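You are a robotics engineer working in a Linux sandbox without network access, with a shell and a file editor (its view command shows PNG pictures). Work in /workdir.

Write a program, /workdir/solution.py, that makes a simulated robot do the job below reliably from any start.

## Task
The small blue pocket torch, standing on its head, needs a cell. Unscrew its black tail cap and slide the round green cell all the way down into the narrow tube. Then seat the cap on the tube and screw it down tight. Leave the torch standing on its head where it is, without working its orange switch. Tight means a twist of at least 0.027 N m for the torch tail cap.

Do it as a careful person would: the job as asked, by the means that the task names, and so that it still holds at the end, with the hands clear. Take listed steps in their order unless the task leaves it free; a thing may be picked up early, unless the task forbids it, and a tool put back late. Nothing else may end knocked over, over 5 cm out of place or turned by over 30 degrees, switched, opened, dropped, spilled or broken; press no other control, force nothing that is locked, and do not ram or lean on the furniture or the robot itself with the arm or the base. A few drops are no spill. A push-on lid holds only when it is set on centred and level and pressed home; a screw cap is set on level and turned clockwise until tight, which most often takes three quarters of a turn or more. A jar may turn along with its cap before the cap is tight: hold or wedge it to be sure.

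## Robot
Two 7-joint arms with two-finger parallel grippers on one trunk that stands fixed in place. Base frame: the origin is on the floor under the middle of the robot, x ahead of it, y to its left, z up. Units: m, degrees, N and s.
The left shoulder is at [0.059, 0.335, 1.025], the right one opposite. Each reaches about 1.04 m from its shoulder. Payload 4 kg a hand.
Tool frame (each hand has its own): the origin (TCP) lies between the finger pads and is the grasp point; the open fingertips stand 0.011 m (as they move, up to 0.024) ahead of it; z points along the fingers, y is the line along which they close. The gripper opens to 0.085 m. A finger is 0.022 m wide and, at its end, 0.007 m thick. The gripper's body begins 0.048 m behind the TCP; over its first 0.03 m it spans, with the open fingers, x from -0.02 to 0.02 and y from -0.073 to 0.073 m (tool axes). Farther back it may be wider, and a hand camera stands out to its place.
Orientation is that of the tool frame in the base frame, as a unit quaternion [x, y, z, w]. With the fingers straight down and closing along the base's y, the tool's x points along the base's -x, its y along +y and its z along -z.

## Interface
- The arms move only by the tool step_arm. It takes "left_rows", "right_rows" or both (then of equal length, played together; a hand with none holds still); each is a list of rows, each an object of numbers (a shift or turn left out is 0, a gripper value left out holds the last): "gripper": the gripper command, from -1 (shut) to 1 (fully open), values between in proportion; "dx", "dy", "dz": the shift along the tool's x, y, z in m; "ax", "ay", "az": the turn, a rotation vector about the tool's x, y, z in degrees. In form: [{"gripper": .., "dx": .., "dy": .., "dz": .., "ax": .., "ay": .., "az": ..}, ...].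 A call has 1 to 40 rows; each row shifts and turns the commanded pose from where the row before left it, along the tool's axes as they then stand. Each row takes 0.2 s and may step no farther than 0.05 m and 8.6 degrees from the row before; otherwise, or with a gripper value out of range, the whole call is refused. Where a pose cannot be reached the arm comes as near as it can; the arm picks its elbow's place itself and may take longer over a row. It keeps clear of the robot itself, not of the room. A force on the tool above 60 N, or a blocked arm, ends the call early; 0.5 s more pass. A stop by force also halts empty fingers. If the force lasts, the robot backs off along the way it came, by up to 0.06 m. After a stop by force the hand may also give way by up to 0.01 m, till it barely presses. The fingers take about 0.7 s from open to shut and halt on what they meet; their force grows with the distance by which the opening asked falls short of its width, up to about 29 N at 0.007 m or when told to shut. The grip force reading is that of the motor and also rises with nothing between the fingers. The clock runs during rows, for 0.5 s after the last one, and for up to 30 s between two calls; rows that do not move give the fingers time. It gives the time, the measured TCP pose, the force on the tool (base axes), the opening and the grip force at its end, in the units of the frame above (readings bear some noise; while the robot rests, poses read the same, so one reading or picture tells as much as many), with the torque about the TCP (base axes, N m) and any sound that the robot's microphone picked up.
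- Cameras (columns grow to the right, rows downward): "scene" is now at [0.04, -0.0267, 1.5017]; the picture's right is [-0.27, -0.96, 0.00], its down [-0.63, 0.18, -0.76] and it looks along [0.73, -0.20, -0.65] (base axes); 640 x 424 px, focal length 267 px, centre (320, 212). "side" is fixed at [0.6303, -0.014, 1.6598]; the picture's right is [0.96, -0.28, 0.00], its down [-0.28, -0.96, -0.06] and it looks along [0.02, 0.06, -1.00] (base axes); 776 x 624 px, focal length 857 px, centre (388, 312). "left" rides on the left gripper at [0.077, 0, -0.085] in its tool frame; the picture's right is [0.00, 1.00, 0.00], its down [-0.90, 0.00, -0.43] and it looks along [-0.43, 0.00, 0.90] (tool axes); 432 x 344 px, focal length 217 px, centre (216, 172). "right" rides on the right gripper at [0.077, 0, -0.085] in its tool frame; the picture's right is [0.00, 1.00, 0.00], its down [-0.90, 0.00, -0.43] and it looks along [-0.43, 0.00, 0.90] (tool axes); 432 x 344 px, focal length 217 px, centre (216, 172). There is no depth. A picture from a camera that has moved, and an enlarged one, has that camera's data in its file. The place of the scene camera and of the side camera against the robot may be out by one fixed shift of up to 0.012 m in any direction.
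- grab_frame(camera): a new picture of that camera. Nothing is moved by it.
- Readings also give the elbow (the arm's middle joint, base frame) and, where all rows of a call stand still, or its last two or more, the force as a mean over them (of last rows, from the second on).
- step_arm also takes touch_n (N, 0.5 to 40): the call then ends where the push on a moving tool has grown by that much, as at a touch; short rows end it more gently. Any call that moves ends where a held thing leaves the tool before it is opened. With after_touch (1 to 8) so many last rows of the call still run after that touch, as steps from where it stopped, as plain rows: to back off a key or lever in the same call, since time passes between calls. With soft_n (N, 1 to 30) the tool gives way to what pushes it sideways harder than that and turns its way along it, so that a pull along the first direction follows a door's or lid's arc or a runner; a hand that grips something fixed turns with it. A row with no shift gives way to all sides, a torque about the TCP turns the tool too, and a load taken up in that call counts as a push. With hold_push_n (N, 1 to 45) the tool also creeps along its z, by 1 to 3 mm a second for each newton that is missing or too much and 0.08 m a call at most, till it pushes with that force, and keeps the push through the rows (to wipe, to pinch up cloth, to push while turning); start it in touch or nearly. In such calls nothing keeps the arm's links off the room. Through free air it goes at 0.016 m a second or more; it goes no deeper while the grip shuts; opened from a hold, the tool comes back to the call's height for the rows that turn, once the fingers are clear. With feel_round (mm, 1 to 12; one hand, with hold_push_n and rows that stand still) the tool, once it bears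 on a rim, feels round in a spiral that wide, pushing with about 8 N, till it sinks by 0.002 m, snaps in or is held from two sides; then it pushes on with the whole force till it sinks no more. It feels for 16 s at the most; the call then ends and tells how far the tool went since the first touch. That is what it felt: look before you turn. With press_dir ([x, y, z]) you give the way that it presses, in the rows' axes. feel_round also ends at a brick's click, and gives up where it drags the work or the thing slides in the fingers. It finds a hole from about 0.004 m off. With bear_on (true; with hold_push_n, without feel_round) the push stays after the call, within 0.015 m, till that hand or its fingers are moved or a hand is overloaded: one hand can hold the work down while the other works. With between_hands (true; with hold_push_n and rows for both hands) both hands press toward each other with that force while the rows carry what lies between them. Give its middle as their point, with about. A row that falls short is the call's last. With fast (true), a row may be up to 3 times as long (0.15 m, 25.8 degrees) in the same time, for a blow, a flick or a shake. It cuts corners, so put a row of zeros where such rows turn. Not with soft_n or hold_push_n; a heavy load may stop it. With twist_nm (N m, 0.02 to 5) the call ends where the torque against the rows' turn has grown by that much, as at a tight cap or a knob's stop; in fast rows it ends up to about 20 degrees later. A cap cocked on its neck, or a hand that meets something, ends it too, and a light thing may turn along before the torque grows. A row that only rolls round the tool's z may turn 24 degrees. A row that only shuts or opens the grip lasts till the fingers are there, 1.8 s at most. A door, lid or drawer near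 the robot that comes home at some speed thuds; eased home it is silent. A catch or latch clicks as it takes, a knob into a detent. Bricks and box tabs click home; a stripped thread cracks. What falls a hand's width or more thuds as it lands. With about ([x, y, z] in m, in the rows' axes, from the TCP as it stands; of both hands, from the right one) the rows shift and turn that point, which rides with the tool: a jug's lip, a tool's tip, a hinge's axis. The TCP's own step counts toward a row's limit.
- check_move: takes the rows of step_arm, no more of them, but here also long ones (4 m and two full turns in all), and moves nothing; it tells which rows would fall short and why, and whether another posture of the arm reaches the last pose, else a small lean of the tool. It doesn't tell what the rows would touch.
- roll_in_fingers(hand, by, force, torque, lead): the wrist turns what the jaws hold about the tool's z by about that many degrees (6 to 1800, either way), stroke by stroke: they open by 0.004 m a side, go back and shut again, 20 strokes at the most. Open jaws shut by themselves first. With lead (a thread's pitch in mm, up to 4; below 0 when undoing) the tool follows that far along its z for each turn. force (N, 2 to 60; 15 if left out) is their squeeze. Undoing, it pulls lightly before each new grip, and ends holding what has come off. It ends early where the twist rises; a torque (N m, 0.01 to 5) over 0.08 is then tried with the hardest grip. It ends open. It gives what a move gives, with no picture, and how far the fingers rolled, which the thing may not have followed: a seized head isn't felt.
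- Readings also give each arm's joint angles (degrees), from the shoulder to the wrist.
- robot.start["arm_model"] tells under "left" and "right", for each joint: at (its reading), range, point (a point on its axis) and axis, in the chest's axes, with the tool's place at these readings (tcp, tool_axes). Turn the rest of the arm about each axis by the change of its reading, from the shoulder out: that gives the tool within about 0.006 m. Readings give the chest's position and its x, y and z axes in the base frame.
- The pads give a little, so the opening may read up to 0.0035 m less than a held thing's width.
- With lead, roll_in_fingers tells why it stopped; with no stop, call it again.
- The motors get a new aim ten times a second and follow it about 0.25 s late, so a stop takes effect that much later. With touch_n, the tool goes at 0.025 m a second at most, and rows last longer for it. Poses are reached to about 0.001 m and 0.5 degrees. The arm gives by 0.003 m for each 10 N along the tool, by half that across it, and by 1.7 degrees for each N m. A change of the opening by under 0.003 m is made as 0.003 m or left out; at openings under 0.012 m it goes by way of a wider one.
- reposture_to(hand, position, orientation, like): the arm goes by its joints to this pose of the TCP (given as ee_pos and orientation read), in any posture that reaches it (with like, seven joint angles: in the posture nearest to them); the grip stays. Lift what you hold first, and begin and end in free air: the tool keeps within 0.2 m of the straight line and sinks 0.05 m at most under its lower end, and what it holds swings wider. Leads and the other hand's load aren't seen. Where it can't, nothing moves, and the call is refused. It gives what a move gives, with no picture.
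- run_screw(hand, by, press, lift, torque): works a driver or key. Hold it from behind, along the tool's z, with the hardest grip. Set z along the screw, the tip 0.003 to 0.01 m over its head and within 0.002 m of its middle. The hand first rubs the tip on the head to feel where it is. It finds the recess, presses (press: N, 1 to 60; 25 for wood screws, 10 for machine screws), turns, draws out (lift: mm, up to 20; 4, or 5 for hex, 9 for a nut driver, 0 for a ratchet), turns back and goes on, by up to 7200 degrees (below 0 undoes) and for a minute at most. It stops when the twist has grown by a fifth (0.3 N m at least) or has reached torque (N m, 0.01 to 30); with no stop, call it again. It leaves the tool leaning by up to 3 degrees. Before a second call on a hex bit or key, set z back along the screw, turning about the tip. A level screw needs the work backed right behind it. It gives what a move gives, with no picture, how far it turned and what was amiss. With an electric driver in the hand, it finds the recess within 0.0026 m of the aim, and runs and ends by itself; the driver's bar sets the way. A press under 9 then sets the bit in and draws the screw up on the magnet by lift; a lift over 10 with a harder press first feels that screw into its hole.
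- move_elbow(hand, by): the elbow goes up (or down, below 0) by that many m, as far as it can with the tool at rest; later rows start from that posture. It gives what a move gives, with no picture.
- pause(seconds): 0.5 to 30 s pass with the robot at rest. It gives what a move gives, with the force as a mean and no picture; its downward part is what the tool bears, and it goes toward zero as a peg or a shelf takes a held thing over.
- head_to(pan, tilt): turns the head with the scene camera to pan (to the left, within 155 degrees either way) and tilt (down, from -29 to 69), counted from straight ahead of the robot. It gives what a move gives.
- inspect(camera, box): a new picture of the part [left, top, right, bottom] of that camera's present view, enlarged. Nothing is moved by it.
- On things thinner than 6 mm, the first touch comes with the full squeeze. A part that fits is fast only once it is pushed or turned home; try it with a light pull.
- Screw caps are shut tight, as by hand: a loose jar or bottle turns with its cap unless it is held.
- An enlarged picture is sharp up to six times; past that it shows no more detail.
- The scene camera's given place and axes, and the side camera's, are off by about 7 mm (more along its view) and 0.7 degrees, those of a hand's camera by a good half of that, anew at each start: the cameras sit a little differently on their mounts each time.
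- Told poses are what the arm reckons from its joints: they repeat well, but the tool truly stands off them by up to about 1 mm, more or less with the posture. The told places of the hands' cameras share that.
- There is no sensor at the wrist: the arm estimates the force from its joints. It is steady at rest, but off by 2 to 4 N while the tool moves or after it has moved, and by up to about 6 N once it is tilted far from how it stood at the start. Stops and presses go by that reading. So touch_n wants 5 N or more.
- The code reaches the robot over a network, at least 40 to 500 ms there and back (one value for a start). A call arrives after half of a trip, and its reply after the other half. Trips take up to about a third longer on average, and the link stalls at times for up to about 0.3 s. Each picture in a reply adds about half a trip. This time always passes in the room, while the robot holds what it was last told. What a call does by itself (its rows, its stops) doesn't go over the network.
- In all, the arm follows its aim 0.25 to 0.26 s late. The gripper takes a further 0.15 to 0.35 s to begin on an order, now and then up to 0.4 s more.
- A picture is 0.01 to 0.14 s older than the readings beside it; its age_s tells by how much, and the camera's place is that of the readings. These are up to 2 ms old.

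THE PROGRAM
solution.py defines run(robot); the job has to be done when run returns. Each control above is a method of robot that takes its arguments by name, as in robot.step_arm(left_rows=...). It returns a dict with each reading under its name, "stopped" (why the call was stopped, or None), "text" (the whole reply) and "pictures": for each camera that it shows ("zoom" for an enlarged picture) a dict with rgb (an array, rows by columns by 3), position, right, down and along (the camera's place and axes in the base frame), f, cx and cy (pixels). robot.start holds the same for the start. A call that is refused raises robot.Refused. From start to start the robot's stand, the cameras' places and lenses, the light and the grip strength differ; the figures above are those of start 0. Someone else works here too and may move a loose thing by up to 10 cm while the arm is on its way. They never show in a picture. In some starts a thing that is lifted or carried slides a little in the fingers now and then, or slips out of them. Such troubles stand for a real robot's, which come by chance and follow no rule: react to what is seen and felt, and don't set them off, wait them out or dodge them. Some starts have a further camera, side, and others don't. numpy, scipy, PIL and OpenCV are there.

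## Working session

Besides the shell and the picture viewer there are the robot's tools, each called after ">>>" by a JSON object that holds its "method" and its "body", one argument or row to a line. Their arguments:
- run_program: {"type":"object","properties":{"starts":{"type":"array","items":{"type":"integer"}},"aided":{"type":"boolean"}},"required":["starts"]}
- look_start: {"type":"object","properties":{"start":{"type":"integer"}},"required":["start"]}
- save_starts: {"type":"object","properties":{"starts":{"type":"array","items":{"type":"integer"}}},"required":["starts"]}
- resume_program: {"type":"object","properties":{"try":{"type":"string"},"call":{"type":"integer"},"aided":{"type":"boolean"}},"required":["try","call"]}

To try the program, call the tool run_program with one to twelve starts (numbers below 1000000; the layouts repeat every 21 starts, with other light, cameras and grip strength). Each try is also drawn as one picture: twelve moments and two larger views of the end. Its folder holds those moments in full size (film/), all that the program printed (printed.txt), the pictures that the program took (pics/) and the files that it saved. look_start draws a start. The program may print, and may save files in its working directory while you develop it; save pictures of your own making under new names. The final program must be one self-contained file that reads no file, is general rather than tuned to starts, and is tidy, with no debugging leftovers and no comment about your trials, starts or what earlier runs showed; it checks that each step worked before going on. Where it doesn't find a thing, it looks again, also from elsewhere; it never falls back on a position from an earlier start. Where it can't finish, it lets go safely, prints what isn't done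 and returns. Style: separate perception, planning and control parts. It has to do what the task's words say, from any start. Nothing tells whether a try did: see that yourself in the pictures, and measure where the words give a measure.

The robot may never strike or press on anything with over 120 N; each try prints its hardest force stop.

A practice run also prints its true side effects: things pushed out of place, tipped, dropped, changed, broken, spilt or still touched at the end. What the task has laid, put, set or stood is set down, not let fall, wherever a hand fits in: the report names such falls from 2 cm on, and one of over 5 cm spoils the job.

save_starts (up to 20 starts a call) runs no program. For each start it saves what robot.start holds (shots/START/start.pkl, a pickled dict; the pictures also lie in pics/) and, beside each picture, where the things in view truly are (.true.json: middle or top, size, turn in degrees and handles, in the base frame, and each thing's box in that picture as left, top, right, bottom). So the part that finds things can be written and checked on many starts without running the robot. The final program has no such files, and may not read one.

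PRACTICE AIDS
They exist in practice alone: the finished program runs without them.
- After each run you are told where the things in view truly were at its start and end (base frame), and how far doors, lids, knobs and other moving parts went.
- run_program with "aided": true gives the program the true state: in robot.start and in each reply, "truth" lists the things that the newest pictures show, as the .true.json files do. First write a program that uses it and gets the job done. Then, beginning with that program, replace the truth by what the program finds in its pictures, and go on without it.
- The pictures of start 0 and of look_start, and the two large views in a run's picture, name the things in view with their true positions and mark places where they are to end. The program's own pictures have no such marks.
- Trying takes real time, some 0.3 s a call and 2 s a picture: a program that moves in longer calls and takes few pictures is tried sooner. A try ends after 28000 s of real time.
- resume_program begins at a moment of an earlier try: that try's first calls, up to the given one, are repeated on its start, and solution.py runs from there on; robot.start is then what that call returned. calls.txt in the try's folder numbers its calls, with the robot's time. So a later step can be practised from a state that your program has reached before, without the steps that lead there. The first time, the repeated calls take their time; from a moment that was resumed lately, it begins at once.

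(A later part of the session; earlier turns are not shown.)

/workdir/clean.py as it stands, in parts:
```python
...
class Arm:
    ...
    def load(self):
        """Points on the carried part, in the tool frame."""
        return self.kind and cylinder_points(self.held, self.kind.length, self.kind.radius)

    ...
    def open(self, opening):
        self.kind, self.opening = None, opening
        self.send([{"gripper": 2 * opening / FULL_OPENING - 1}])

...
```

```bash
cd /workdir && cat src/p5_arm.py && sed -n 1,260p src/p6_job.py
```

```text
# ---------------------------------------------------------------------------------------------
# Control: the robot's arms and cameras
# ---------------------------------------------------------------------------------------------

class Setback(Exception):
    """A step didn't work out, and can be tried anew after a fresh look."""


class NoWay(Setback):
    """No plan was found; nothing has moved."""


class Link:
    """The robot, with its latest readings."""

    def __init__(self, robot):
        self.robot, self.latest = robot, robot.start

    def call(self, control, **arguments):
        self.latest = getattr(self.robot, control)(**arguments)
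        return self.latest["stopped"]

    def picture(self, camera, pixel=None, half_height=None):
        """A camera's whole picture, or the part round a pixel enlarged."""
        if pixel is None:
            return self.robot.grab_frame(camera=camera)["pictures"][camera]
        size = np.array(np.shape(self.robot.start["pictures"][camera]["rgb"])[1::-1])
        half = size / 2 * np.clip(2 * half_height / size[1], 1 / 6, 1)
        middle = np.clip(pixel, half, size - half)
        box = [int(round(edge)) for edge in (*(middle - half), *(middle + half))]
        return self.robot.inspect(camera=camera, box=box)["pictures"]["zoom"]


class Arm:
    """One arm: where it has been sent, what it carries, and its camera."""

    def __init__(self, link, name, lost_at):
        self.link, self.name, self.side, self.lost_at = link, name, 1 if name == "left" else -1, lost_at
        self.mount, self.mount_match = Frame(CAMERA_PLACE, CAMERA_AXES), 0.0
        self.offset = np.zeros(3)    # from the arm's own reckoning to the place both arms agree on
        self.bias = np.zeros(3)      # from its position readings to the place its pictures tell
        self.frame, self.opening = self.measured(), self.reading("width")
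        self.kind = self.held = None
        self.home = {"position": list(self.reading("ee_pos")), "orientation": list(self.reading("orientation")),
                     "like": list(self.reading("joint angles"))}

    def reading(self, key):
        return self.link.latest[f"{self.name}_{key}"]

    def measured(self):
        return Frame(self.reading("ee_pos") + self.bias + self.offset,
                     Rotation.from_quat(self.reading("orientation")).as_matrix())

    def correct(self, shift):
        """Take the hand to be so far from where it was reckoned to be."""
        self.offset, self.frame = self.offset + shift, shifted(self.frame, shift)

    def load(self):
        """Points on the carried part, in the tool frame."""
        return self.kind and cylinder_points(self.held, self.kind.length, self.kind.radius)

    def calibrate(self):
        """Find the camera on its mount, unless that is well known; the fingers must be wide open."""
        if self.mount_match < 0.75:
            mount, match = camera_mount(self.link.picture(self.name, np.array([216, 220]), 90))
            if match > max(self.mount_match, 0.4):
                self.mount, self.mount_match = mount, match

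    def look(self, target=None, radius=0.035):
        """A view from the hand's camera: all of it, or enlarged round a point."""
        pixel = half_height = None
        if target is not None:
            lens = self.link.robot.start["pictures"][self.name]
            local = ((target - self.frame.position) @ self.frame.axes - self.mount.position) @ self.mount.axes
            scale = lens["f"] / max(local[2], 0.03)
            pixel, half_height = [lens["cx"], lens["cy"]] + scale * local[:2], scale * radius
        picture = self.link.picture(self.name, pixel, half_height)
        told = np.column_stack([picture["right"], picture["down"], picture["along"]])
        axes = Rotation.from_matrix(told @ CAMERA_AXES.T).as_matrix()
        position = picture["position"] - axes @ CAMERA_PLACE
        self.bias, self.frame = position - self.reading("ee_pos"), Frame(position + self.offset, axes)
        return View(picture, self.frame.position + axes @ self.mount.position, axes @ self.mount.axes)

    def register(self, view, edges_of, place):
        """Correct the arm's reckoning and its view, so that a thing shows just where it is known to be."""
        seen, match = align([view], edges_of, place, slides(*view.axes.T[:2]), 0.004)
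        if match > 0.25:
            view.origin = view.origin + place.centre - seen.centre
            self.correct(place.centre - seen.centre)
        return view

    def path(self, stops, step=0.04, turn=8.0, pivot=None):
        if pivot is None:
            pivot = self.held.centre if self.kind else FINGERTIPS
        return [frame for a, b in zip([self.frame] + stops, stops)
                for frame in glide(a, b, self.side, pivot, step, turn)]

    def rows(self, frames):
        rows = []
        for a, b in zip([self.frame] + frames, frames):
            turn = np.degrees(Rotation.from_matrix(a.axes.T @ b.axes).as_rotvec())
            values = np.r_[(b.position - a.position) @ a.axes, turn]
            rows.append(dict(zip(("dx", "dy", "dz", "ax", "ay", "az"), values.tolist())))
        return rows

    def can_pass(self, stops):
        """Ask the robot whether the arm can go through these frames."""
        frames = self.path(stops, 0.1, 25.0)
        frames = frames[::-1][::int(np.ceil(len(frames) / 40))][::-1]
        try:
            reply = self.link.robot.check_move(**{f"{self.name}_rows": self.rows(frames)})
        except self.link.robot.Refused:
            return False
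        return "fall short" not in reply["text"]

    def send(self, rows, **stops):
        stopped = self.link.call("step_arm", **{f"{self.name}_rows": rows}, **stops)
        if stopped:
            self.frame = self.measured()
        if self.kind:
            self.lost_at[self.kind] = from_tool(self.frame, self.held).centre
        if self.kind and ("left the tool" in (stopped or "") or self.reading("width") < 0.007):
            name, self.kind = self.kind.name, None
            raise Setback(f"the {name} slipped out of the fingers")
        if stopped and not (stops and "as much as was asked" in stopped):
            raise Setback(f"the {self.name} arm {stopped}")
        return bool(stopped)

    def move(self, stops, opening=None, step=0.04, settle=1, pivot=None):
        """Go through some frames, and make sure of having arrived."""
        frames = self.path(stops, step, pivot=pivot)
        frames += frames[-1:] * settle
        for begin in range(0, len(frames), 20):
            batch = frames[begin:begin + 20]
            rows, self.frame = self.rows(batch), batch[-1]
            if opening is not None:
                rows[0]["gripper"], self.opening = 2 * opening / FULL_OPENING - 1, opening
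            self.send(rows)
            actual = self.measured()
            if (distance(actual.position, self.frame.position) > 0.008
                    or Rotation.from_matrix(actual.axes.T @ self.frame.axes).magnitude() > np.radians(3.5)):
                self.frame = actual
                raise Setback(f"the {self.name} arm fell short")
            self.keep_elbow_over(SHOULDER[2] - 0.06)

    def feel_to(self, goal, force=6.0):
        """Creep toward a frame till something is touched; gives the distance that is left."""
        for _ in range(2):
            rows = self.rows(self.path([goal], 0.004))
            self.frame = goal
            if not self.send(rows, touch_n=force) or distance(self.frame.position, goal.position) < 0.003:
                break
        return distance(self.frame.position, goal.position)

    def open(self, opening):
        self.kind, self.opening = None, opening
        self.send([{"gripper": 2 * opening / FULL_OPENING - 1}])

    def close_on(self, width, what, lightly=False):
        self.send([{"gripper": 2 * (width - 0.002) / FULL_OPENING - 1 if lightly else -1}])
        self.opening = self.reading("width")
        if abs(self.opening - width) > (0.0012 if lightly else 0.0035):
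            self.open(min(approach_opening(width), FULL_OPENING))
            raise Setback(f"the {self.name} hand didn't get hold of the {what}")

    def twisted(self):
        """Whether the upper arm or the forearm has wound round so far that it may hamper the hand."""
        joints = self.reading("joint angles")
        return abs(joints[2]) > 115 or abs(joints[4]) > 90

    def go_home(self):
        """Return by the joints to the first posture; the hand must be in free air."""
        self.link.call("reposture_to", hand=self.name, **self.home)
        self.frame = self.measured()

    def keep_elbow_over(self, height):
        sag = height - self.reading("elbow")[2]
        if sag > 0:
            self.link.call("move_elbow", hand=self.name, by=float(sag + 0.08))


# ---------------------------------------------------------------------------------------------
# Control: the job, step by step
# ---------------------------------------------------------------------------------------------

def first(candidates, test, what, limit=8):
    """The first of some plans that passes a test."""
    for candidate in islice(candidates, limit):
        if test(candidate):
            return candidate
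    raise NoWay(f"no way was found to {what}")


class Job:
    def __init__(self, robot):
        self.link = Link(robot)
        self.mouth = self.stroke = None
        self.clutter = np.zeros((0, 3))
        self.loose = {}           # where the parts on the bench were last seen
        self.lost_at = {}         # where to begin looking for the others
        self.left, self.right = (Arm(self.link, name, self.lost_at) for name in ("left", "right"))
        self.steadied = False     # the left hand holds the barrel
        self.capped = True
        self.undone = 0.0         # how far the cap is reckoned to be turned from tight

    @property
    def bench(self):
        return self.mouth[2] - MOUTH_HEIGHT

    # ----- getting about

    def workspace(self, arm, without=()):
        other = self.left if arm is self.right else self.right
        points = [hand_points(other.frame, other.opening)]
        if "torch" not in without:
            points.append(torch_points(self.mouth, CAP_HEIGHT if self.capped else CELL_PROUD))
        points += [cylinder_points(place, kind.length, kind.radius)
                   for kind, place in self.loose.items() if kind not in without]
        return Workspace(arm.side, self.bench, np.vstack(points), self.clutter)

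    def route(self, arm, goal, opening=None):
        return self.workspace(arm).route(arm.frame, goal, max(arm.opening, opening or 0), arm.load())

    def travel(self, arm, goal, opening=None):
        stops = self.route(arm, goal, opening)
        if stops is None:
            raise NoWay(f"the {arm.name} hand found no clear way")
        arm.move(stops, opening, step=0.025 if arm.kind else 0.04)

    def untwist(self, arm):
        """If an arm with a free hand is wound up, lift it and give it back its first posture."""
        if arm.twisted():
            with suppress(Setback):
                arm.move([shifted(arm.frame, max(self.mouth[2] + 0.17 - arm.frame.position[2], 0) * UP)])
            if arm.frame.position[2] > self.mouth[2] + 0.1:
                arm.go_home()

    def go_to_one(self, arm, goals, what, opening=FULL_OPENING):
        """Go to the first of some frames that the arm has a clear way to."""
        self.untwist(arm)
        routes = (self.route(arm, goal, opening) for goal in goals)
        arm.move(first(routes, lambda stops: stops and arm.can_pass(stops), what), opening)
        arm.keep_elbow_over(SHOULDER[2] + 0.03)

    def view_from(self, arm, target, span, roll):
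        self.go_to_one(arm, self.workspace(arm).viewpoints(target, span, roll), "get a view")
        arm.calibrate()

    def stand_back(self, arm):
        """Take an empty hand up and away to its own side of the torch."""
        spots = (self.mouth + [x, y * arm.side, 0.16] for x, y in ((-0.1, 0.25), (-0.17, 0.3), (-0.2, 0.2)))
        self.go_to_one(arm, (Frame(spot, tool_axes(2 * easy_yaw(arm.side), 40)) for spot in spots), "stand back")

    # ----- the torch

    def torch_edges(self):
        return capped_torch_edges if self.capped and self.undone < 90 else open_torch_edges

    def search_torch(self):
        """Look round with the head, then with the hands, until the torch is seen."""
        for pan, tilt in ((0, 45), (35, 45), (-35, 45), (0, 65), (0, 25)):
            self.link.call("head_to", pan=pan, tilt=tilt)
            view = View(self.link.picture("scene", np.array([320, 212]), 80))
            mouth = find_torch(view, self.torch_edges(), self.mouth)
            if mouth is not None:
                return mouth
        for arm in (self.left, self.right):
            mouth = find_torch(arm.look(), self.torch_edges(), self.mouth)
            if mouth is not None:
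                return mouth
        for arm in (self.left, self.right):
            arm.move([shifted(arm.frame, [-0.03, 0.06 * arm.side, 0.05])])
        raise Setback("the torch wasn't found")

    def see_torch(self, arm):
        """Measure the torch from where a hand is; gives how far it is from where it was believed."""
        mouth = find_torch(arm.look(self.mouth - 0.03 * UP, 0.06), self.torch_edges(), self.mouth)
        if mouth is None:
            mouth = find_torch(arm.look(), self.torch_edges(), self.mouth)
        if mouth is None:
            if self.steadied:
                self.release_torch()
            else:
                self.mouth = self.search_torch()
            raise Setback("the torch wasn't where it had been")
        moved, self.mouth = distance(mouth, self.mouth), mouth
        return moved

    def survey(self):
        """Find the torch, the cell and the bare parts of the bench."""
        for arm in (self.left, self.right):
            arm.calibrate()
        self.mouth = self.search_torch()
        for _ in range(3):
            self.view_from(self.right, self.mouth - 0.03 * UP, 0.25, 90)
            if self.see_torch(self.right) < 0.03:
                break
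        middle, views = self.mouth + [-0.04, -0.06, -MOUTH_HEIGHT], [self.right.look()]
        self.lost_at[CELL], known = middle, [torch_points(self.mouth, CAP_HEIGHT)]
        for target in (middle + [0.0, -0.11, 0.0], middle):
            self.view_from(self.right, target, 0.36, 0)
            views.insert(0, self.right.look())
        if self.pick_out(self.right, CELL, views[0]):
            known.append(cylinder_points(self.loose[CELL], CELL_LENGTH, CELL_RADIUS))
        self.clutter = bench_clutter(views, middle, np.vstack(known))

    def steady_torch(self):
        """Take the barrel in the left hand, with a closer look at each stage of the approach."""
        if self.steadied:
            return
        left, right = self.left, self.right
        if distance(right.frame.position, self.mouth) < 0.15:
            self.stand_back(right)
        for back, opening, slack in ((0.07, FULL_OPENING, 0.03), (0.03, 0.07, 0.006), (0.0, 0.06, 0.003)):
            grips = self.workspace(left, ["torch"]).barrel_grips(self.mouth)
            frames = (shifted(grip, -back * grip.axes[:, 2]) for grip in grips)
            if back > 0.05:
                self.go_to_one(left, frames, "reach the torch")
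                left.calibrate()
            else:
                left.move([min(frames, key=lambda frame: distance(frame.axes, left.frame.axes).sum())],
                          opening, step=0.02)
            if self.see_torch(left) > slack:
                raise Setback("the torch had moved")
        left.close_on(2 * BARREL_RADIUS, "torch")
        self.steadied = True
        self.see_torch(left)

    def release_torch(self):
        self.steadied = False
        self.left.open(0.06)
        self.left.move([shifted(self.left.frame, -0.07 * self.left.frame.axes[:, 2])], step=0.02)

    def tube_state(self):
        """What the left hand's camera sees at the mouth: "empty", "loaded" or "covered"."""
        view = self.left.look(self.mouth + 0.004 * UP, 0.022)
        place, match = align([view], mouth_edges, Place(self.mouth, UP), ANYWHERE, 0.002)
        proud, above = (ring_share(view, green, Place(place.centre + height * UP, UP), CELL_RADIUS)
                        for height in (CELL_PROUD / 4, CELL_PROUD + 0.004))
        if match < 0.25 or above > 0.2 or distance(place.centre, self.mouth) > 0.004:
            return "covered"
        self.left.register(view, mouth_edges, Place(self.mouth, UP))
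        return "loaded" if proud > 0.3 else "empty"

    # ----- loose parts

    def in_clutter(self, point):
        return np.any(distance(self.clutter[:, :2], point[:2]) < 0.01)

    def pick_out(self, arm, kind, view):
        """Enlarge the likely patches of a view, until one turns out to be the part."""
        middles = [middle for middle, _ in patches(view, kind, self.bench, self.lost_at[kind])]
        return any(self.study(arm, kind, middle) for middle in sorted(middles, key=self.in_clutter)[:3])

    def study(self, arm, kind, near):
        """Measure a part on the bench; a mere glimpse of it is noted as the place to look next."""
        believed = self.loose.pop(kind, None)
        place, match = find_loose(arm.look(near, 0.04), kind, self.bench, near, believed)
        if match > kind.sure - 0.1 * bool(believed):
            self.loose[kind] = place
        if kind in self.loose or (match > 0.35 and not self.in_clutter(place.centre)):
            self.lost_at[kind] = place.centre
        return kind in self.loose

    def search(self, kind):
        """Look for a part from above and from the sides, then with the other hand out of the way."""
        views = [(self.right, False, roll) for roll in (0, 70)]
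        views += product((self.right, self.left), [True], (0, -70, 70))
        for arm, alone, roll in views:
            spot = np.r_[(self.mouth if alone and not roll else self.lost_at[kind])[:2], self.bench]
            with suppress(NoWay):
                if alone:
                    self.make_way_for(arm)
                self.view_from(arm, spot, 0.3, roll)
                if self.pick_out(arm, kind, arm.look(spot, 0.11)) or self.pick_out(arm, kind, arm.look()):
                    return
        raise Setback(f"the {kind.name} wasn't found")

    def make_way_for(self, arm):
        if self.steadied:
            self.release_torch()
        other = self.left if arm is self.right else self.right
        if distance(other.frame.position, self.mouth) < 0.25:
            self.stand_back(other)

    def pick_up(self, arm, kind, grip):
        planned = self.loose[kind]
        self.travel(arm, shifted(grip.frame, HOVER * UP), grip.opening)
        if not self.study(arm, kind, planned.centre):
            raise Setback(f"the {kind.name} wasn't where it had been")
        seen = self.loose[kind]
        if distance(seen.centre, planned.centre) > 0.007 or angle_between(seen.axis, planned.axis) > 10:
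            raise Setback(f"the {kind.name} lay otherwise than was thought")
        turn = swing(planned.axis, seen.axis)
        frame = Frame(seen.centre + turn @ (grip.frame.position - planned.centre), turn @ grip.frame.axes)
        arm.move([shifted(frame, 0.016 * UP)], step=0.02, settle=0)
        if arm.feel_to(frame) > 0.003:
            raise Setback(f"the fingers met something beside the {kind.name}")
        del self.loose[kind]
        arm.close_on(grip.width, kind.name)
        arm.kind, arm.held = kind, to_tool(arm.frame, from_tool(frame, grip.held))
        arm.move([shifted(arm.frame, LIFT * UP)], settle=0)

    def put_down(self, arm, frame):
        kind, opening = arm.kind, approach_opening(arm.opening)
        self.travel(arm, shifted(frame, LIFT * UP))
        arm.feel_to(shifted(frame, -0.001 * UP), 5.0)
        place = from_tool(arm.frame, arm.held)
        axis = np.sign(place.axis[2]) * UP if stands(place.axis) else heading(yaw_of(place.axis))
        arm.open(opening)
        self.loose[kind] = resting(kind, place.centre, axis, self.bench)
        arm.move([shifted(arm.frame, HOVER * UP)], step=0.02)
        self.study(arm, kind, place.centre)

    def park(self, arm):
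        """Set the part in a hand down on a bare spot."""
        space = self.workspace(arm)
        yaw, pitch = resting_angles(arm.frame.axes, arm.held, arm.side)
        grip = Grip(arm.frame, yaw, pitch, arm.opening, arm.opening, arm.held, 0.0)

        def passes(frame):
            stops = self.route(arm, shifted(frame, LIFT * UP))
            return stops and arm.can_pass(stops + [frame])

        frames = (frame for _, frame in space.placings(arm.kind, [grip], space.free_spots(arm.kind, self.mouth)))
        self.put_down(arm, first(islice(frames, 0, None, 4), passes, f"park the {arm.kind.name}", 16))

    def can_carry(self, arm, kind, grip, goal):
        """Whether there is a way to a grip, and on from there with the part."""
        lifted, load = shifted(grip.frame, LIFT * UP), cylinder_points(grip.held, kind.length, kind.radius)
        there = self.route(arm, shifted(grip.frame, HOVER * UP), grip.opening)
        onward = there and self.workspace(arm, [kind]).route(lifted, goal, grip.width, load)
        return onward and arm.can_pass(there + [grip.frame, lifted] + onward)

    def rearrange(self, kind):
        """Move or turn a part that can't go to the torch as it lies."""
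        for arm, alone in ((self.right, False), (self.right, True), (self.left, True)):
            if alone:
                self.make_way_for(arm)
            self.untwist(arm)
            space, place = self.workspace(arm, [kind]), self.loose[kind]
```

```bash
cd /workdir && sed -n 261,600p src/p6_job.py; cat dev/hooks.py dev/chaos.py dev/lg.sh
```

```text
            spots = [spot for spot in self.workspace(self.right, [kind]).free_spots(kind, self.mouth)
                     if effort(kind, place) > 0.5 or distance(spot[:2], place.centre[:2]) > 0.02]
            for grip, frame in islice(space.placings(kind, space.grips(kind, place), spots), 0, 80, 5):
                if self.can_carry(arm, kind, grip, shifted(frame, LIFT * UP)):
                    self.pick_up(arm, kind, grip)
                    self.put_down(arm, frame)
                    return
        raise NoWay(f"no way was found to take hold of the {kind.name}")

    def fetch(self, kind):
        """Take a part in the right hand; gives the tool's axes that stand it upright over the tube."""
        arm = self.right
        for _ in range(8):
            if kind not in self.loose:
                self.search(kind)
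            if not self.steadied:
                self.make_way_for(arm)
            self.untwist(arm)
            at_torch = self.workspace(arm, [kind, "torch"])
            plans = ((grip, frame) for grip in self.workspace(arm, [kind]).grips(kind, self.loose[kind])
                     for frame in islice(at_torch.deliveries(kind, grip, self.mouth), 0, 3, 2))
            plan = next(((grip, frame) for grip, frame in islice(plans, 6)
                         if self.can_carry(arm, kind, grip, shifted(frame, HOVER * UP))), None)
            if plan is None:
                self.rearrange(kind)
            elif not self.steadied:
                self.steady_torch()
            else:
                self.pick_up(arm, kind, plan[0])
                return plan[1].axes
        raise Setback(f"the {kind.name} couldn't be brought into a handy posture")

    def see_held(self, kind):
        """Measure the part in the right hand against the torch's mouth, with both hands' cameras."""
        arm, mouth = self.right, Place(self.mouth, UP)
        middle = (from_tool(arm.frame, arm.held).centre + self.mouth) / 2
        views = [hand.register(hand.look(middle, 0.034), mouth_edges, mouth) for hand in (arm, self.left)]
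        seen, match = find_held(views, kind, from_tool(arm.frame, arm.held), arm.frame)
        if match < 0.28:
            raise Setback(f"the {kind.name} couldn't be made out in the fingers")
        arm.held = to_tool(arm.frame, seen)
        return seen

    def bring_to_torch(self, kind, axes, target, offset, lean):
        """Carry the held part until it is seen to be upright, with its lower end at a point."""
        arm, half = self.right, kind.length / 2
        space, here = self.workspace(arm), from_tool(arm.frame, arm.held).centre
        upright = carrying(arm.held, np.r_[here[:2], self.bench + half + LIFT], axes)
        over = carrying(arm.held, target + (half + 0.008 * (kind is CELL)) * UP, axes)
        ways = [[upright, over]] * int(space.allows(upright, arm.opening, 0.012)) + [[over]]
        routes = (space.tour([arm.frame] + way, arm.opening, arm.load()) for way in ways)
        arm.move(first(routes, lambda stops: stops and arm.can_pass(stops), f"carry the {kind.name}"), step=0.025)
        for leeway in np.linspace(1.0, 1.75, 6):
            seen = self.see_held(kind)
            end = seen.centre - half * seen.axis
            if distance(end[:2], target[:2]) < leeway * offset and angle_between(seen.axis, UP) < leeway * lean:
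                return
            axes, space = swing(seen.axis, UP) @ arm.frame.axes, self.workspace(arm, ["torch"])
            if not space.delivers(kind, arm.held, arm.opening, axes, self.mouth, short=0.2 * kind.length):
                raise Setback(f"the {kind.name} has slid too far in the fingers")
            arm.move([carrying(arm.held, target + half * UP, axes)], step=0.008)
        raise Setback(f"the {kind.name} couldn't be centred over the tube")

    # ----- the cap on its thread

    def reach_cap(self, undoing, shift=0.0):
        """Choose the strokes, and put the open right hand round the cap where they begin."""
        arm = self.right
        self.untwist(arm)

        def ends(stroke):
            yaws = (stroke.low, stroke.high) if undoing else (stroke.high, stroke.low)
            return [cap_pinch(self.mouth + shift, yaw, stroke.pitch) for yaw in yaws]

        self.stroke = first(self.workspace(arm, ["torch"]).strokes(self.mouth),
                            lambda stroke: arm.can_pass([shifted(ends(stroke)[0], HOVER * UP)] + ends(stroke)),
                            "turn the cap")
        start = ends(self.stroke)[0]
        self.travel(arm, shifted(start, 0.024 * UP), 0.04)
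        cap = Place(self.mouth + shift + CAP_HEIGHT / 2 * UP, UP)
        arm.register(arm.look(cap.centre, 0.03), cap_by_fingers_edges, cap)
        arm.move([shifted(start, 0.016 * UP)], settle=0)
        if arm.feel_to(start) > 0.003:
            raise Setback("the fingers met something beside the cap")

    def swing_cap(self, yaw):
        """Swing the right hand about the torch's axis, at the height that the cap has on its thread."""
        goal = cap_pinch(self.mouth + self.cap_lift(), yaw, self.stroke.pitch)
        self.right.move([goal], settle=0, pivot=(self.mouth - goal.position) @ goal.axes)

    def cap_lift(self):
        return np.clip(self.undone / 360, 0, 1) * THREAD_PITCH * UP

    def cap_comes_off(self):
        """Pull lightly on the gripped cap; if it stays on, the pull is eased again."""
        arms, held_at = (self.right, self.left), self.right.frame
        before = [arm.reading("ee_pos")[2] for arm in arms]
        self.right.move([shifted(held_at, 0.004 * UP)], step=0.002, settle=2)
        rise = [arm.reading("ee_pos")[2] - height for arm, height in zip(arms, before)]
        if rise[0] - rise[1] > 0.0027:
            return True
        self.right.move([held_at], settle=0)
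        return False

    def unscrew(self):
        """Turn the cap stroke by stroke until it lifts off, and keep it in the hand."""
        arm = self.right
        self.reach_cap(True, self.cap_lift())
        _, low, high = self.stroke
        for _ in range(900 // (high - low)):
            arm.close_on(2 * CAP_RADIUS, "cap")
            self.undone += high - low
            self.swing_cap(high)
            held = to_tool(arm.frame, Place(self.mouth + self.cap_lift() + CAP_HEIGHT / 2 * UP, UP))
            if self.undone > 250 and self.cap_comes_off():
                self.take_up_cap(held)
                return
            arm.open(0.034)
            self.swing_cap(low)
        raise Setback("the cap didn't come off")

    def take_up_cap(self, held):
        arm = self.right
        arm.kind, arm.held, self.capped = CAP, held, False
        if arm.feel_to(shifted(arm.frame, 0.012 * UP), 8.0) > 0.002:
            arm.kind, self.capped = None, True
            raise Setback("the cap still hung on the tube")

    def see_cap(self):
        """The cap on or about the mouth, as both hands' cameras see it, or None."""
        seen = Place(self.mouth + CAP_HEIGHT / 2 * UP + self.cap_lift(), UP)
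        views = [arm.look(seen.centre - 0.008 * UP, 0.034) for arm in (self.right, self.left)]
        for reach in (0.006, 0.003):
            seen, match = align(views, cap_edges, seen, ANYWHERE + turns(*np.eye(3)[:2]), reach)
        return seen if match > 0.35 else None

    def seat_cap(self):
        """Fetch the cap, and set it level on the mouth, coming down from the side to which the cell leans."""
        arm = self.right
        self.bring_to_torch(CAP, self.fetch(CAP), self.mouth + 0.012 * UP - 0.026 * heading(PICK_YAW), 0.003, 4.0)
        lean = cell_lean(self.left.look(self.mouth, 0.022), self.mouth)
        seat = carrying(arm.held, self.mouth + (CAP_HEIGHT + THREAD_PITCH) / 2 * UP, arm.frame.axes)
        arm.move([shifted(seat, 1.6 * lean + 0.007 * UP)], step=0.01)
        if arm.feel_to(seat, 5.0) > 0.003:
            raise Setback("the cap caught above its seat")
        arm.open(0.04)
        self.capped, self.undone = True, 360.0
        arm.move([shifted(arm.frame, 0.024 * UP)], step=0.02)

    def cap_sits_true(self, cap, play):
        off = cap.centre - self.mouth - CAP_HEIGHT / 2 * UP
        return np.hypot(*off[:2]) < 0.003 and off[2] < play and angle_between(cap.axis, UP) < 9

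    def see_turn(self):
        """How the gripped cap is turned, and how much shows of the torch's switch."""
        top, switch = self.mouth + CAP_HEIGHT * UP, self.mouth + (SWITCH_HEIGHT - MOUTH_HEIGHT) * UP
        return (flute_wave(self.right.look(top, 0.02), top + self.cap_lift()),
                switch_area(self.left.look(switch, 0.02), switch))

    def tighten(self, low, high):
        """One stroke in steps of half a flute; tells whether the cap stayed behind or turned the torch."""
        wave, switch = self.see_turn()
        yaws, stayed = np.linspace(high, low, round((high - low) * CAP_FLUTES / 180) + 1), 0
        for before, yaw in zip(yaws, yaws[1:]):
            self.undone -= before - yaw
            self.swing_cap(yaw)
            last, (wave, area) = wave, self.see_turn()
            stayed = stayed + 1 if (wave * np.conj(last)).real > 0.002 else 0
            if (stayed >= 2 and self.undone < -10) or abs(area - switch) > 5:
                return True
        return False

    def screw_down(self):
        """Turn the cap until it is tight; the light grip slips at several times the twist asked for."""
        arm = self.right
        self.reach_cap(False, self.cap_lift())
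        _, low, high = self.stroke
        while self.undone > -400:
            arm.close_on(2 * CAP_RADIUS, "cap", lightly=True)
            if self.undone - (high - low) > 50:
                self.undone -= high - low
                self.swing_cap(low)
            elif self.tighten(low, high):
                self.undone = 0.0
                break
            arm.open(0.034)
            self.swing_cap(high)
        arm.open(0.04)
        arm.move([shifted(arm.frame, 0.024 * UP)], step=0.02)
        return self.undone == 0.0

    # ----- the steps

    def take_cap_off(self):
        self.steady_torch()
        if self.tube_state() == "covered":
            self.capped = True
            self.unscrew()
            self.park(self.right)
            if self.tube_state() == "covered":
                raise Setback("the tube is still covered")
        self.capped = False

    def put_cell_in(self):
        self.steady_torch()
        state = self.tube_state()
        if state == "loaded":
            return
        if state == "covered":
            self.release_torch()
            raise Setback("something lies on the tube")
        arm = self.right
        self.bring_to_torch(CELL, self.fetch(CELL), self.mouth + 0.004 * UP, 0.0006, 2.0)
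        tip = from_tool(arm.frame, arm.held).centre[2] - CELL_LENGTH / 2
        depth = min(hand_bottom(arm.frame, arm.opening) - self.mouth[2] - 0.0015,
                    tip - (self.mouth[2] + CELL_PROUD - CELL_LENGTH))
        if tip - depth + arm.feel_to(shifted(arm.frame, -depth * UP)) > self.mouth[2] - 0.015:
            raise Setback("the cell caught on the tube")
        arm.open(0.028)
        arm.move([shifted(arm.frame, HOVER * UP)], step=0.02)
        if self.tube_state() != "loaded":
            raise Setback("the cell didn't slide all the way down")

    def put_cap_on(self):
        self.steady_torch()
        if self.tube_state() != "covered":
            self.capped = False
            self.seat_cap()
        else:
            self.undone = self.undone if self.capped else 360.0
            self.capped = True
            self.view_from(self.right, self.mouth, 0.17, 0)
        cap = self.see_cap()
        if cap is None:
            self.release_torch()
            raise Setback("the cap isn't on the tube")
        if not self.cap_sits_true(cap, THREAD_PITCH + 0.0015):
            self.reach_cap(False, cap.centre - self.mouth - CAP_HEIGHT / 2 * UP)
            self.right.close_on(2 * CAP_RADIUS, "cap")
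            self.take_up_cap(to_tool(self.right.frame, cap))
            raise Setback("the cap sat askew")
        tight = self.screw_down()
        cap = self.see_cap()
        if not (tight and cap and self.cap_sits_true(cap, 0.0012)):
            self.undone = 0.0
            self.unscrew()
            raise Setback("the cap didn't run down its thread")

    def clear_hands(self):
        self.stand_back(self.right)
        if self.steadied:
            self.release_torch()
        self.see_torch(self.left)
        self.stand_back(self.left)

    # ----- setbacks

    def withdraw(self, arm):
        """Open an empty hand, and take it away from whatever it is near."""
        arm.open(min(max(arm.opening, arm.reading("width") + 0.012, 0.035), FULL_OPENING))
        if self.mouth is not None and hand_bottom(arm.frame, arm.opening) < self.mouth[2] + 0.03:
            level = attitude(arm.frame.axes, arm.side)[2] > 70
            arm.move([shifted(arm.frame, -0.05 * arm.frame.axes[:, 2] if level else HOVER * UP)], step=0.02)

    def recover(self):
        """After a setback, get each free hand up and empty, with nothing let fall."""
        for arm in (self.right,) if self.steadied else (self.right, self.left):
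            if arm.kind:
                arm.move([shifted(arm.frame, 0.012 * UP)], step=0.01)
                self.park(arm)
            self.withdraw(arm)

    def let_go(self):
        """As a last resort, lower what a hand still holds straight down till it rests, and open."""
        for arm in (self.right, self.left):
            if arm.kind:
                arm.feel_to(shifted(arm.frame, (self.bench - hand_bottom(arm.frame, arm.opening)) * UP), 5.0)
                self.withdraw(arm)

    def attempt(self, step, tries):
        """Try a step, recovering after each setback; tells whether it was done in the end."""
        for _ in range(tries):
            if succeeds(step):
                return True
            succeeds(self.recover)
        return False


def succeeds(action):
    """Run an action; whatever goes wrong in it, the program lives on to let go safely."""
    try:
        action()
    except Exception as trouble:
        print(f"Setback: {trouble}.")
        return False
    return True


def run(robot):
    job = Job(robot)
    steps = [("find the torch", job.survey, 4), ("take the cap off", job.take_cap_off, 6),
             ("put the cell in", job.put_cell_in, 14), ("screw the cap on", job.put_cap_on, 10)]
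    undone = []
    for name, step, tries in steps:
        if undone or not job.attempt(step, tries):
            undone.append(name)
    job.attempt(job.let_go, 2)
    if job.mouth is not None and not job.attempt(job.clear_hands, 3):
        undone.append("clear the hands")
    print(f"Not done: {', '.join(undone)}." if undone else "The cell is in and the cap is tight.")


# ======== DEV HOOKS ========
import pickle as _pk, time as _time, functools as _ft, traceback as _tb
np.set_printoptions(precision=1,suppress=True,linewidth=200)
_S=dict(n=0,job=None,truth={},depth=0,views=[])
def _t(): return _S['job'].link.latest['time']
def _note(reply):
    for t in reply.get('truth') or []:
        if not (t['name']=='rechargeable cell' and t['centre'][1]>0.45): _S['truth'][t['name']]=t
def _tr(name):
    t=_S['truth'].get(name); return t and f"{np.array(t['centre'])*1000} y{t.get('yaw')} t{t.get('tilt')}"
def _fmt(v):
    if isinstance(v,Place): return f"{v.centre*1000} ax(y{yaw_of(v.axis):.0f} t{angle_between(v.axis,UP):.1f})"
    if isinstance(v,Frame): return f"F{v.position*1000} {attitude(v.axes,-1)+[30,30,0]}"
    if isinstance(v,Grip): return f"G(y{v.yaw:.0f} p{v.pitch} w{v.width} c{v.cost:.2f})"
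    if isinstance(v,Kind): return v.name
    if isinstance(v,Arm): return v.name
    if isinstance(v,np.ndarray): return str(v*1000) if v.ndim==1 else '[..]'
    if isinstance(v,float): return f"{v:.4g}"
    if callable(v): return ''
    if isinstance(v,View): return f"v{v.n}"
    return str(v)[:40]
_vi=View.__init__
def _vinit(s,picture,origin=None,axes=None):
    _vi(s,picture,origin,axes); _S['n']+=1; s.n=_S['n']
    _pk.dump(dict(pic={k:v for k,v in picture.items() if k!='rgb'},png=cv2.imencode('.png',np.asarray(picture['rgb']))[1],origin=s.origin,axes=s.axes,truth=dict(_S['truth']),
        mouth=_S['job'] and _S['job'].mouth,arms=_S['job'] and {a.name:(tuple(a.frame),a.opening,a.held and tuple(a.held)) for a in (_S['job'].left,_S['job'].right)}),open(f'v{s.n:03d}.pkl','wb'))
View.__init__=_vinit
_al=align
def align(views,edges_of,place,freedom,reach=0.003):
    out=_al(views,edges_of,place,freedom,reach); _S['last']=out
    _S['views'].append(([v.n for v in views],[v.origin for v in views],edges_of.__name__,tuple(out[0]),out[1],_S.get('fn')))
    return out
def _wrap(cls,name,extra=None):
    f=getattr(cls,name)
    def g(s,*a,**k):
        t0=_time.process_time(); _S['depth']+=1; old=_S.get('fn'); _S['fn']=name; r='EXC'
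        try:
            r=f(s,*a,**k); return r
        finally:
            _S['depth']-=1; _S['fn']=old
            print(f"{_t():6.1f} {' '*_S['depth']}{name}({' '.join(map(_fmt,a))}) -> {_fmt(r)} {extra(s,*a) if extra and not (isinstance(r,str) and r=='EXC') else ''} v{_S['n']} cpu{_time.process_time()-t0:.1f}")
    setattr(cls,name,g)
_N={'cap':'torch tail cap','cell':'rechargeable cell'}
_q=lambda: f"q{_S['last'][1]:.2f}"
_wrap(Job,'search_torch'); _wrap(Job,'see_torch',lambda s,a:f"{s.mouth*1000} {_q()} T {_tr('pocket torch')}")
_wrap(Job,'study',lambda s,a,k,n:f"{_fmt(s.loose.get(k))} T {_tr(_N[k.name])}")
_wrap(Job,'see_held',lambda s,k:f"{_q()} off {(from_tool(s.right.frame,s.right.held).centre-s.mouth)*1000} T {_tr(_N[k.name])}")
_wrap(Job,'see_cap',lambda s:f"{_q()} off {(_S['last'][0].centre-s.mouth)*1000} T {_tr(_N['cap'])}")
_st=Job.see_turn
def _see_turn(s):
    w,a=_st(s); print(f"{_t():6.1f}   turn undone {s.undone:.0f} ph {np.degrees(np.angle(w))/20:.1f}/{abs(w):.2f} area {a:.1f} w {s.right.reading('width')} tq {s.right.reading('wrist_torque')[2]} {s.left.reading('wrist_torque')[2]} T {_S['truth'].get('pocket torch',{}).get('yaw')} cap {_S['truth'].get(_N['cap'],{}).get('yaw')} v{_S['n']}"); return w,a
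Job.see_turn=_see_turn
_J=lambda a:np.round(a.reading('joint angles')[2:]).astype(int).tolist()
_el=lambda s,*a:f"el {s.left.reading('elbow')[2]:.2f} {s.right.reading('elbow')[2]:.2f} R{_J(s.right)}"+('' if s.steadied else f" L{_J(s.left)}")
for _n in ('survey','view_from','unscrew','bring_to_torch','screw_down','pick_up','put_down','clear_hands'): _wrap(Job,_n,_el)
_wrap(Job,'tube_state',lambda s:_q()+f" {(_S['last'][0].centre-s.mouth)*1000}")
for _n in ('search','rearrange','cap_comes_off','release_torch'): _wrap(Job,_n)
_wrap(Job,'reach_cap',lambda s,*a:str(s.stroke)); _wrap(Arm,'feel_to')
for _n in ('hollow_look',):
    def _mk(f):
        def g(*a):
            r=f(*a); print(f"         {f.__name__} v{a[0].n} {r:.3f}"); return r
        return g
    globals()[_n]=_mk(globals()[_n])
_ji=Job.__init__
def _jinit(s,robot): _S['job']=None; _ji(s,robot); _S['job']=s
Job.__init__=_jinit
class _Robot:
    def __init__(s,r): s._r=r; s.start=r.start; s.Refused=r.Refused; _note(r.start)
    def __getattr__(s,n):
        def g(**k):
            r=getattr(s._r,n)(**k); _note(r)
            if n=='check_move' and 'every row' not in r['text']: print('        check_move:',r['text'][:150].replace('\n',' '))
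            if r.get('stopped') and 'as much as' not in r['stopped']: print('        stopped:',r['stopped'][:110])
            for l in r['text'].split('\n'):
                if 'sound' in l or 'heard' in l: print('        ',l[:100])
            return r
        return g
def succeeds(action):
    try: action()
    except Exception as trouble:
        print(f"Setback: {trouble}.")
        if not isinstance(trouble,Setback): print(_tb.format_exc()[-900:])
        return False
    return True
_wrap(Arm,'go_home')
_wrap(Arm,'register',lambda s,*a:f"{_q()} d{(a[2].centre-_S['last'][0].centre)*1000} off{s.offset*1000}")
_cl=cell_lean
def cell_lean(v,m):
    r=_cl(v,m); print('        lean',r*1000,(_S['last'][0].centre-m)*1000,_q(),f'v{v.n}'); return r
_fh=find_held
def find_held(vs,k,b,t):
    r=_fh(vs,k,b,t); _S['last']=r; _S['views'].append(([v.n for v in vs],[v.origin for v in vs],'cell_edges' if k is CELL else 'cap_by_fingers_edges',tuple(r[0]),r[1],'see_held')); return r
_run=run
def run(robot):
    import sys,io
    real=sys.stdout; buf=io.StringIO(); sys.stdout=buf
    try: (globals().get('scenario') or _run)(_Robot(robot))
    except Exception: print(_tb.format_exc())
    finally:
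        sys.stdout=real; open('log.txt','w').write(buf.getvalue()); _pk.dump(_S['views'],open('fits.pkl','wb'))
        L=buf.getvalue().split('\n'); print(sum(l.startswith('Setback') for l in L),'setbacks;',L[-2][:150])

# ---- dev scenario: let go of the part on purpose, a few times, to exercise the recoveries
def scenario(robot):
    rng=np.random.default_rng(int(abs(robot.start['right_ee_pos'][0]*1e4+robot.start['left_ee_pos'][1]*7e4))+SEED)
    left={CELL:DROPS[0],CAP:DROPS[1]}
    orig=Job.bring_to_torch
    def bring(s,kind,*a):
        arm=s.right
        if left[kind]<=0: return orig(s,kind,*a)
        left[kind]-=1
        s.lost_at[kind]=from_tool(arm.frame,arm.held).centre
        arm.move([shifted(arm.frame,0.012*UP)])
        for _ in range(300):
            ax=tool_axes(rng.uniform(-180,180),rng.uniform(-60,60))
            if abs(wrapped(yaw_of(ax[:,2])-40))>70: continue
            if kind is CELL and rng.random()<0.5 and abs((ax@arm.held.axis)[2])<0.99: continue
            spot=s.mouth+rng.uniform(0.03,0.11)*heading(rng.uniform(-180,0))
            spot[2]=s.bench+kind.length/2+rng.uniform(0.004,HIGH)
            goal=carrying(arm.held,spot,ax)
            sp=s.workspace(arm)
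            if not(sp.allows(goal,0.045,0.008) and sp.room(goal,0.045,arm.load())[0]>0.006): continue
            stops=s.route(arm,goal)
            if stops and arm.can_pass(stops): break
        arm.move(stops,step=0.025); print('   DROP',kind.name,_fmt(from_tool(arm.frame,arm.held)))
        arm.open(0.04)
        raise Setback("dropped on purpose")
    Job.bring_to_torch=bring
    _run(robot)
SEED=0; DROPS=(2,2); HIGH=0.06
_att=Job.attempt
Job.attempt=lambda s,step,tries:_att(s,step,min(tries,7))
#!/bin/bash
# lg.sh run from_pattern nlines
sed -n "/${2:-DROP}/,\$p" /workdir/runs/$1/log.txt | grep -v -E "turn undone|tube_state|feel_to.* -> 0 |see_torch\(.*-> 0.00|hollow|reach_cap" | sed -E 's/ cpu[0-9.]+//; s/-> None//; s/ +/ /g' | cut -c1-150 | head -${3:-40}
```

```bash
cd /workdir && ls runs | tail -15; sed -E 's/ cpu[0-9.]+//; s/-> None//; s/ +/ /g' runs/029_start14/log.txt | cut -c1-170 | head -90
```

```text
026_start9
027_start8
027_start9
028_start11
028_start12
028_start13
028_start9
029_start14
029_start15
029_start16
029_start17
029_start18
029_start19
029_start20
029_start21
 2.4 search_torch() -> [746.8 70.6 829.1] v3
 6.4 view_from(right [746.8 70.6 799.1] 0.25 90) el 1.43 1.31 R[-30, 68, 22, 41, 93] L[-28, 77, 8, 89, 146] v3
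 6.4 see_torch(right) -> 0.02612 [730.6 51.2 835.7] q0.83 T [730. 50. 798.] y-90.0 t0 v4
 11.3 view_from(right [ 690.6 -118.8 759.7] 0.36 0) el 1.43 1.39 R[-18, 80, -8, 47, 38] L[-28, 77, 8, 89, 146] v5
 13.8 view_from(right [690.6 -8.8 759.7] 0.36 0) el 1.43 1.37 R[-14, 74, -4, 46, 24] L[-28, 77, 8, 89, 146] v6
 13.8 study(right cell [ 711.2 -104.4 766.7]) -> True [ 712.1 -100.3 766.7] ax(y-90 t90.0) T [ 710. -100. 767.] y90.0 t0 v8
 13.8 survey() el 1.43 1.37 R[-14, 74, -4, 46, 24] L[-28, 77, 8, 89, 146] v8
 19.8 see_torch(left) -> 0.002297 [729.3 49.4 835.9] q0.88 T [730. 50. 798.] y-90.0 t0 v9
 22.2 see_torch(left) -> 0.000609 [729.2 49.6 835.4] q0.95 T [730. 50. 798.] y-90.0 t0 v10
 24.4 see_torch(left) -> 0.0003057 [729.4 49.8 835.5] q0.86 T [730. 50. 798.] y-90.0 t0 v11
 26.6 see_torch(left) -> 0.0002928 [729.7 49.8 835.4] q0.75 T [730. 50. 798.] y-90.0 t0 v12
 26.6 tube_state() -> covered q0.15 [-1.4 6.7 2.8] v13
 30.4 register(v14 [729.7 49.8 843.4] ax(y0 t0.0)) -> v14 q0.98 d[-0.9 -1.1 -0.1] off[-0.9 -1.1 -0.1] v14
 33.7 feel_to(F[724.4 49.8 863.4] [ 0. 0. 30.]) -> 0 v14
 33.7 reach_cap(True [0. 0. 0.]) Stroke(pitch=30, low=0, high=75) v14
 67.5 cap_comes_off() -> False v14
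 78.1 cap_comes_off() -> True v14
 79.8 feel_to(F[728.3 44.8 881.4] [75. 75. 30.] 8) -> 0 v14
 79.8 unscrew() el 1.05 1.21 R[-33, 45, 6, 57, 52] v14
 84.1 feel_to(F[716.1 -24.1 786.4] [75. 75. 30.] 5) -> 0 v14
 hollow_look v15 0.002
 87.2 study(right cap [717.5 -19.1 766.4]) -> True [717.9 -19.8 767.4] ax(y0 t0.0) T [718. -20. 768.] y-76.0 t0 v15
 87.2 put_down(right F[716.1 -24.1 787.4] [75. 75. 30.]) el 1.05 1.21 R[-35, 58, 6, 47, 58] v15
 87.2 register(v16 [729.7 49.8 835.4] ax(y0 t0.0)) -> v16 q0.47 d[0.3 0.1 0. ] off[0.3 0.1 0. ] v16
 87.2 tube_state() -> empty q0.47 [-0.3 -0.1 -0. ] v16
 87.2 register(v17 [729.7 49.8 835.4] ax(y0 t0.0)) -> v17 q0.47 d[ 0. -0. 0.] off[0.3 0.1 0. ] v17
 87.2 tube_state() -> empty q0.47 [-0. 0. -0.] v17
 91.8 study(right cell [ 712.1 -100.3 766.7]) -> True [ 709.6 -100.2 766.4] ax(y-90 t90.0) T [ 710. -100. 767.] y90.0 t0 v18
 95.3 feel_to(F[ 709.5 -130.5 782.9] [89.9 89.9 55. ]) -> 0 v18
 98.1 pick_up(right cell G(y90 p55 w0.014 c0.67)) el 1.05 1.08 R[-56, 54, 1, 60, 97] v18
 106.3 register(v19 [729.7 49.8 835.4] ax(y0 t0.0)) -> v19 q0.46 d[-0.3 -0. -0.6] off[-1.3 -1.2 -0.7] v19
 106.3 register(v20 [729.7 49.8 835.4] ax(y0 t0.0)) -> v20 q0.58 d[-0. -0. 0.1] off[0.3 0. 0.1] v20
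 106.3 see_held(cell) -> [729.7 50.1 872. ] ax(y81 t0.2) q0.56 off [ 0. 0.2 36.5] T [730. 50. 872.] y-75.0 t90 v20
 106.3 bring_to_torch(cell [..] [729.7 49.8 839.4] 0.0006 2) el 1.05 1.31 R[-10, 71, 36, 32, 135] v20
 111.1 feel_to(F[713.4 46. 862.9] [195. 14.7 34.9]) -> 0 v20
 114.0 register(v21 [729.7 49.8 835.4] ax(y0 t0.0)) -> v21 q0.57 d[ 0. 0. -0.] off[0.3 0. 0.1] v21
 114.0 tube_state() -> loaded q0.57 [-0. -0. 0.] v21
 114.0 register(v22 [729.7 49.8 835.4] ax(y0 t0.0)) -> v22 q0.58 d[ 0. 0. -0.] off[0.3 0. 0. ] v22
 114.0 tube_state() -> loaded q0.58 [-0. -0. 0.] v22
 hollow_look v23 0.002
 120.3 study(right cap [717.9 -19.8 767.4]) -> True [717.6 -19.5 767.4] ax(y0 t0.0) T [718. -20. 768.] y-76.0 t0 v23
 124.0 feel_to(F[716.3 -24.5 787.4] [75. 75. 30.]) -> 0 v23
 127.2 pick_up(right cap G(y75 p30 w0.0248 c0.15)) el 1.05 1.22 R[-18, 60, -15, 45, 71] v23
 129.9 register(v24 [729.7 49.8 835.4] ax(y0 t0.0)) -> v24 q0.93 d[ 0.8 -0.3 -0. ] off[-0.5 -1.5 -0.7] v24
 129.9 register(v25 [729.7 49.8 835.4] ax(y0 t0.0)) -> v25 q0.60 d[-0. -0. 0.1] off[0.3 0. 0.1] v25
 129.9 see_held(cap) -> [723. 24.8 855.3] ax(y96 t0.6) q0.66 off [ -6.6 -25.1 19.9] T [723. 25. 856.] y-75.0 t0 v25
 129.9 bring_to_torch(cap [..] [722.9 24.7 847.4] 0.003 4) el 1.05 1.24 R[-14, 51, -15, 55, 64] v25
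 lean [ 1.2 -0.2 0. ] [ 1.2 -0.2 3.5] q0.61 v26
 134.8 feel_to(F[728.3 44.8 864.3] [75.1 74.7 29.9] 5) -> 0.002226 v26
 137.6 see_cap() -> [730.8 49.3 845.4] ax(y79 t2.4) q0.79 off [ 1.2 -0.6 9.9] T [731. 50. 847.] y-75.0 t0 v28
 140.3 register(v29 [729.7 49.8 845.4] ax(y0 t0.0)) -> v29 q0.96 d[-1.2 0.5 0. ] off[-1.7 -1. -0.7] v29
 143.6 feel_to(F[728.3 44.8 865.4] [75. 75. 30.]) -> 0 v29
 143.6 reach_cap(False [0. 0. 2.]) Stroke(pitch=30, low=0, high=75) v29
 179.7 turn undone 60 ph -2.1/0.09 area 0.0 w 0.0252 tq 0.11 -0.04 T -78.0 cap -14.0 v31
 181.9 turn undone 51 ph 6.8/0.09 area 0.1 w 0.0252 tq 0.03 -0.19 T -77.0 cap -23.0 v33
 184.1 turn undone 41 ph -2.9/0.10 area 0.0 w 0.0252 tq -0.05 -0.08 T -77.0 cap -33.0 v35
 186.3 turn undone 32 ph 5.7/0.12 area 0.1 w 0.0252 tq -0.08 0.01 T -77.0 cap -43.0 v37
 188.6 turn undone 22 ph -3.6/0.11 area 0.2 w 0.0252 tq -0.15 0.2 T -77.0 cap -51.0 v39
 190.8 turn undone 13 ph 3.7/0.06 area 0.1 w 0.0252 tq -0.09 -0.01 T -77.0 cap -61.0 v41
 193.1 turn undone 4 ph -4.7/0.09 area 0.2 w 0.0252 tq -0.13 0.06 T -77.0 cap -70.0 v43
 195.2 turn undone -6 ph -5.7/0.09 area 0.3 w 0.0248 tq -0.03 0.03 T -78.0 cap -71.0 v45
 197.4 turn undone -15 ph 8.9/0.02 area 0.4 w 0.0248 tq 0.02 -0.19 T -78.0 cap -71.0 v47
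 204.9 turn undone -15 ph -1.5/0.17 area 0.1 w 0.0248 tq 0.23 0.32 T -77.0 cap -70.0 v49
 207.1 turn undone -24 ph -2.4/0.16 area 0.0 w 0.0252 tq 0.34 -0.05 T -78.0 cap -71.0 v51
 209.3 turn undone -34 ph -3.0/0.20 area 0.1 w 0.0248 tq 0.2 -0.06 T -78.0 cap -71.0 v53
 213.9 screw_down() -> True el 1.05 1.27 R[-10, 57, -12, 43, 40] v53
 213.9 see_cap() -> [730.4 49.9 843.6] ax(y-172 t2.7) q0.76 off [0.8 0. 8.2] T [731. 50. 844.] y-71.0 t0 v55
 221.4 release_torch() v55
 221.4 see_torch(left) -> 0.0007203 [730. 49.5 835.9] q0.87 T [731. 50. 798.] y-77.0 t0 v56
 225.1 clear_hands() el 1.38 1.38 R[-34, 90, -24, 42, 76] L[-14, 88, -39, 56, 95] v56
The cell is in and the cap is tight.
```

```bash
cd /workdir && cat > dev/yaws.py <<'E'
import pickle,sys,glob
for run in sys.argv[1:]:
  for d in sorted(glob.glob(f'/workdir/runs/{run}*')):
    out=[];last=None
    for f in sorted(glob.glob(d+'/v*.pkl')):
        t=pickle.load(open(f,'rb'))['truth'].get('pocket torch')
        y=t and t.get('yaw')
        if y is not None and (last is None or abs(y-last)>=2): out.append(f"{f[-7:-4]}:{y:.0f}"); last=y
    print(d.split('/')[-1],' '.join(out))
E
python dev/yaws.py 028 029 027 025 024 023 022; grep -n "step_arm" runs/029_start14/calls.txt | sed -n 14,50p | cut -c1-200
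```

```text
028_start11 001:-90 064:-93 068:-95
028_start12 001:-90 035:-87
028_start13 001:-90
028_start9 001:-90 042:-88
029_start14 001:-90 027:-78
029_start15 001:-90 034:-88
029_start16 001:-90 038:-88
029_start17 001:-90
029_start18 001:-90
029_start19 001:-90
029_start20 001:-90 037:-88
029_start21 001:-90 032:-88
027_start8 001:-90 038:-88
027_start9 001:-90 036:-88 056:-93
025_start3 001:-90
025_start4 001:-90 047:-88
025_start6 001:-90
025_start7 001:-90 039:-88
024_start3 001:-90 071:-88
024_start4 001:-90 143:-88
024_start6 001:-90 051:-88 103:-86 142:-84 172:-82 196:-80 223:-78
024_start7 001:-90
023_start0 001:-90 031:-88 049:-90
023_start1 001:-90
023_start2 001:-90 031:-88 051:-90
023_start5 001:-90 046:-87
022_start3 001:-90
022_start4 001:-90 034:-88
34:34 42.5 s step_arm
35:35 44.4 s step_arm
36:36 47.4 s step_arm
37:37 48.8 s step_arm
38:38 51.7 s step_arm
39:39 53.4 s step_arm
40:40 56.1 s step_arm
41:41 57.5 s step_arm
42:42 60.5 s step_arm
43:43 61.9 s step_arm
44:44 64.7 s step_arm
45:45 66.5 s step_arm
46:46 67.5 s step_arm
47:47 68.9 s step_arm
48:48 71.7 s step_arm
49:49 73.4 s step_arm
50:50 76.3 s step_arm
51:51 78.1 s step_arm
52:52 79.8 s step_arm
54:54 82.7 s step_arm
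55:55 84.1 s step_arm
56:56 85.7 s step_arm
57:57 87.2 s step_arm
62:62 91.8 s step_arm
64:64 93.5 s step_arm
65:65 95.3 s step_arm
66:66 96.9 s step_arm
67:67 98.1 s step_arm
69:69 103.3 s step_arm
70:70 106.3 s step_arm
73:73 111.1 s step_arm
74:74 112.6 s step_arm
75:75 114.0 s step_arm
79:79 120.3 s step_arm
81:81 122.2 s step_arm
82:82 124.0 s step_arm
83:83 126.2 s step_arm
```

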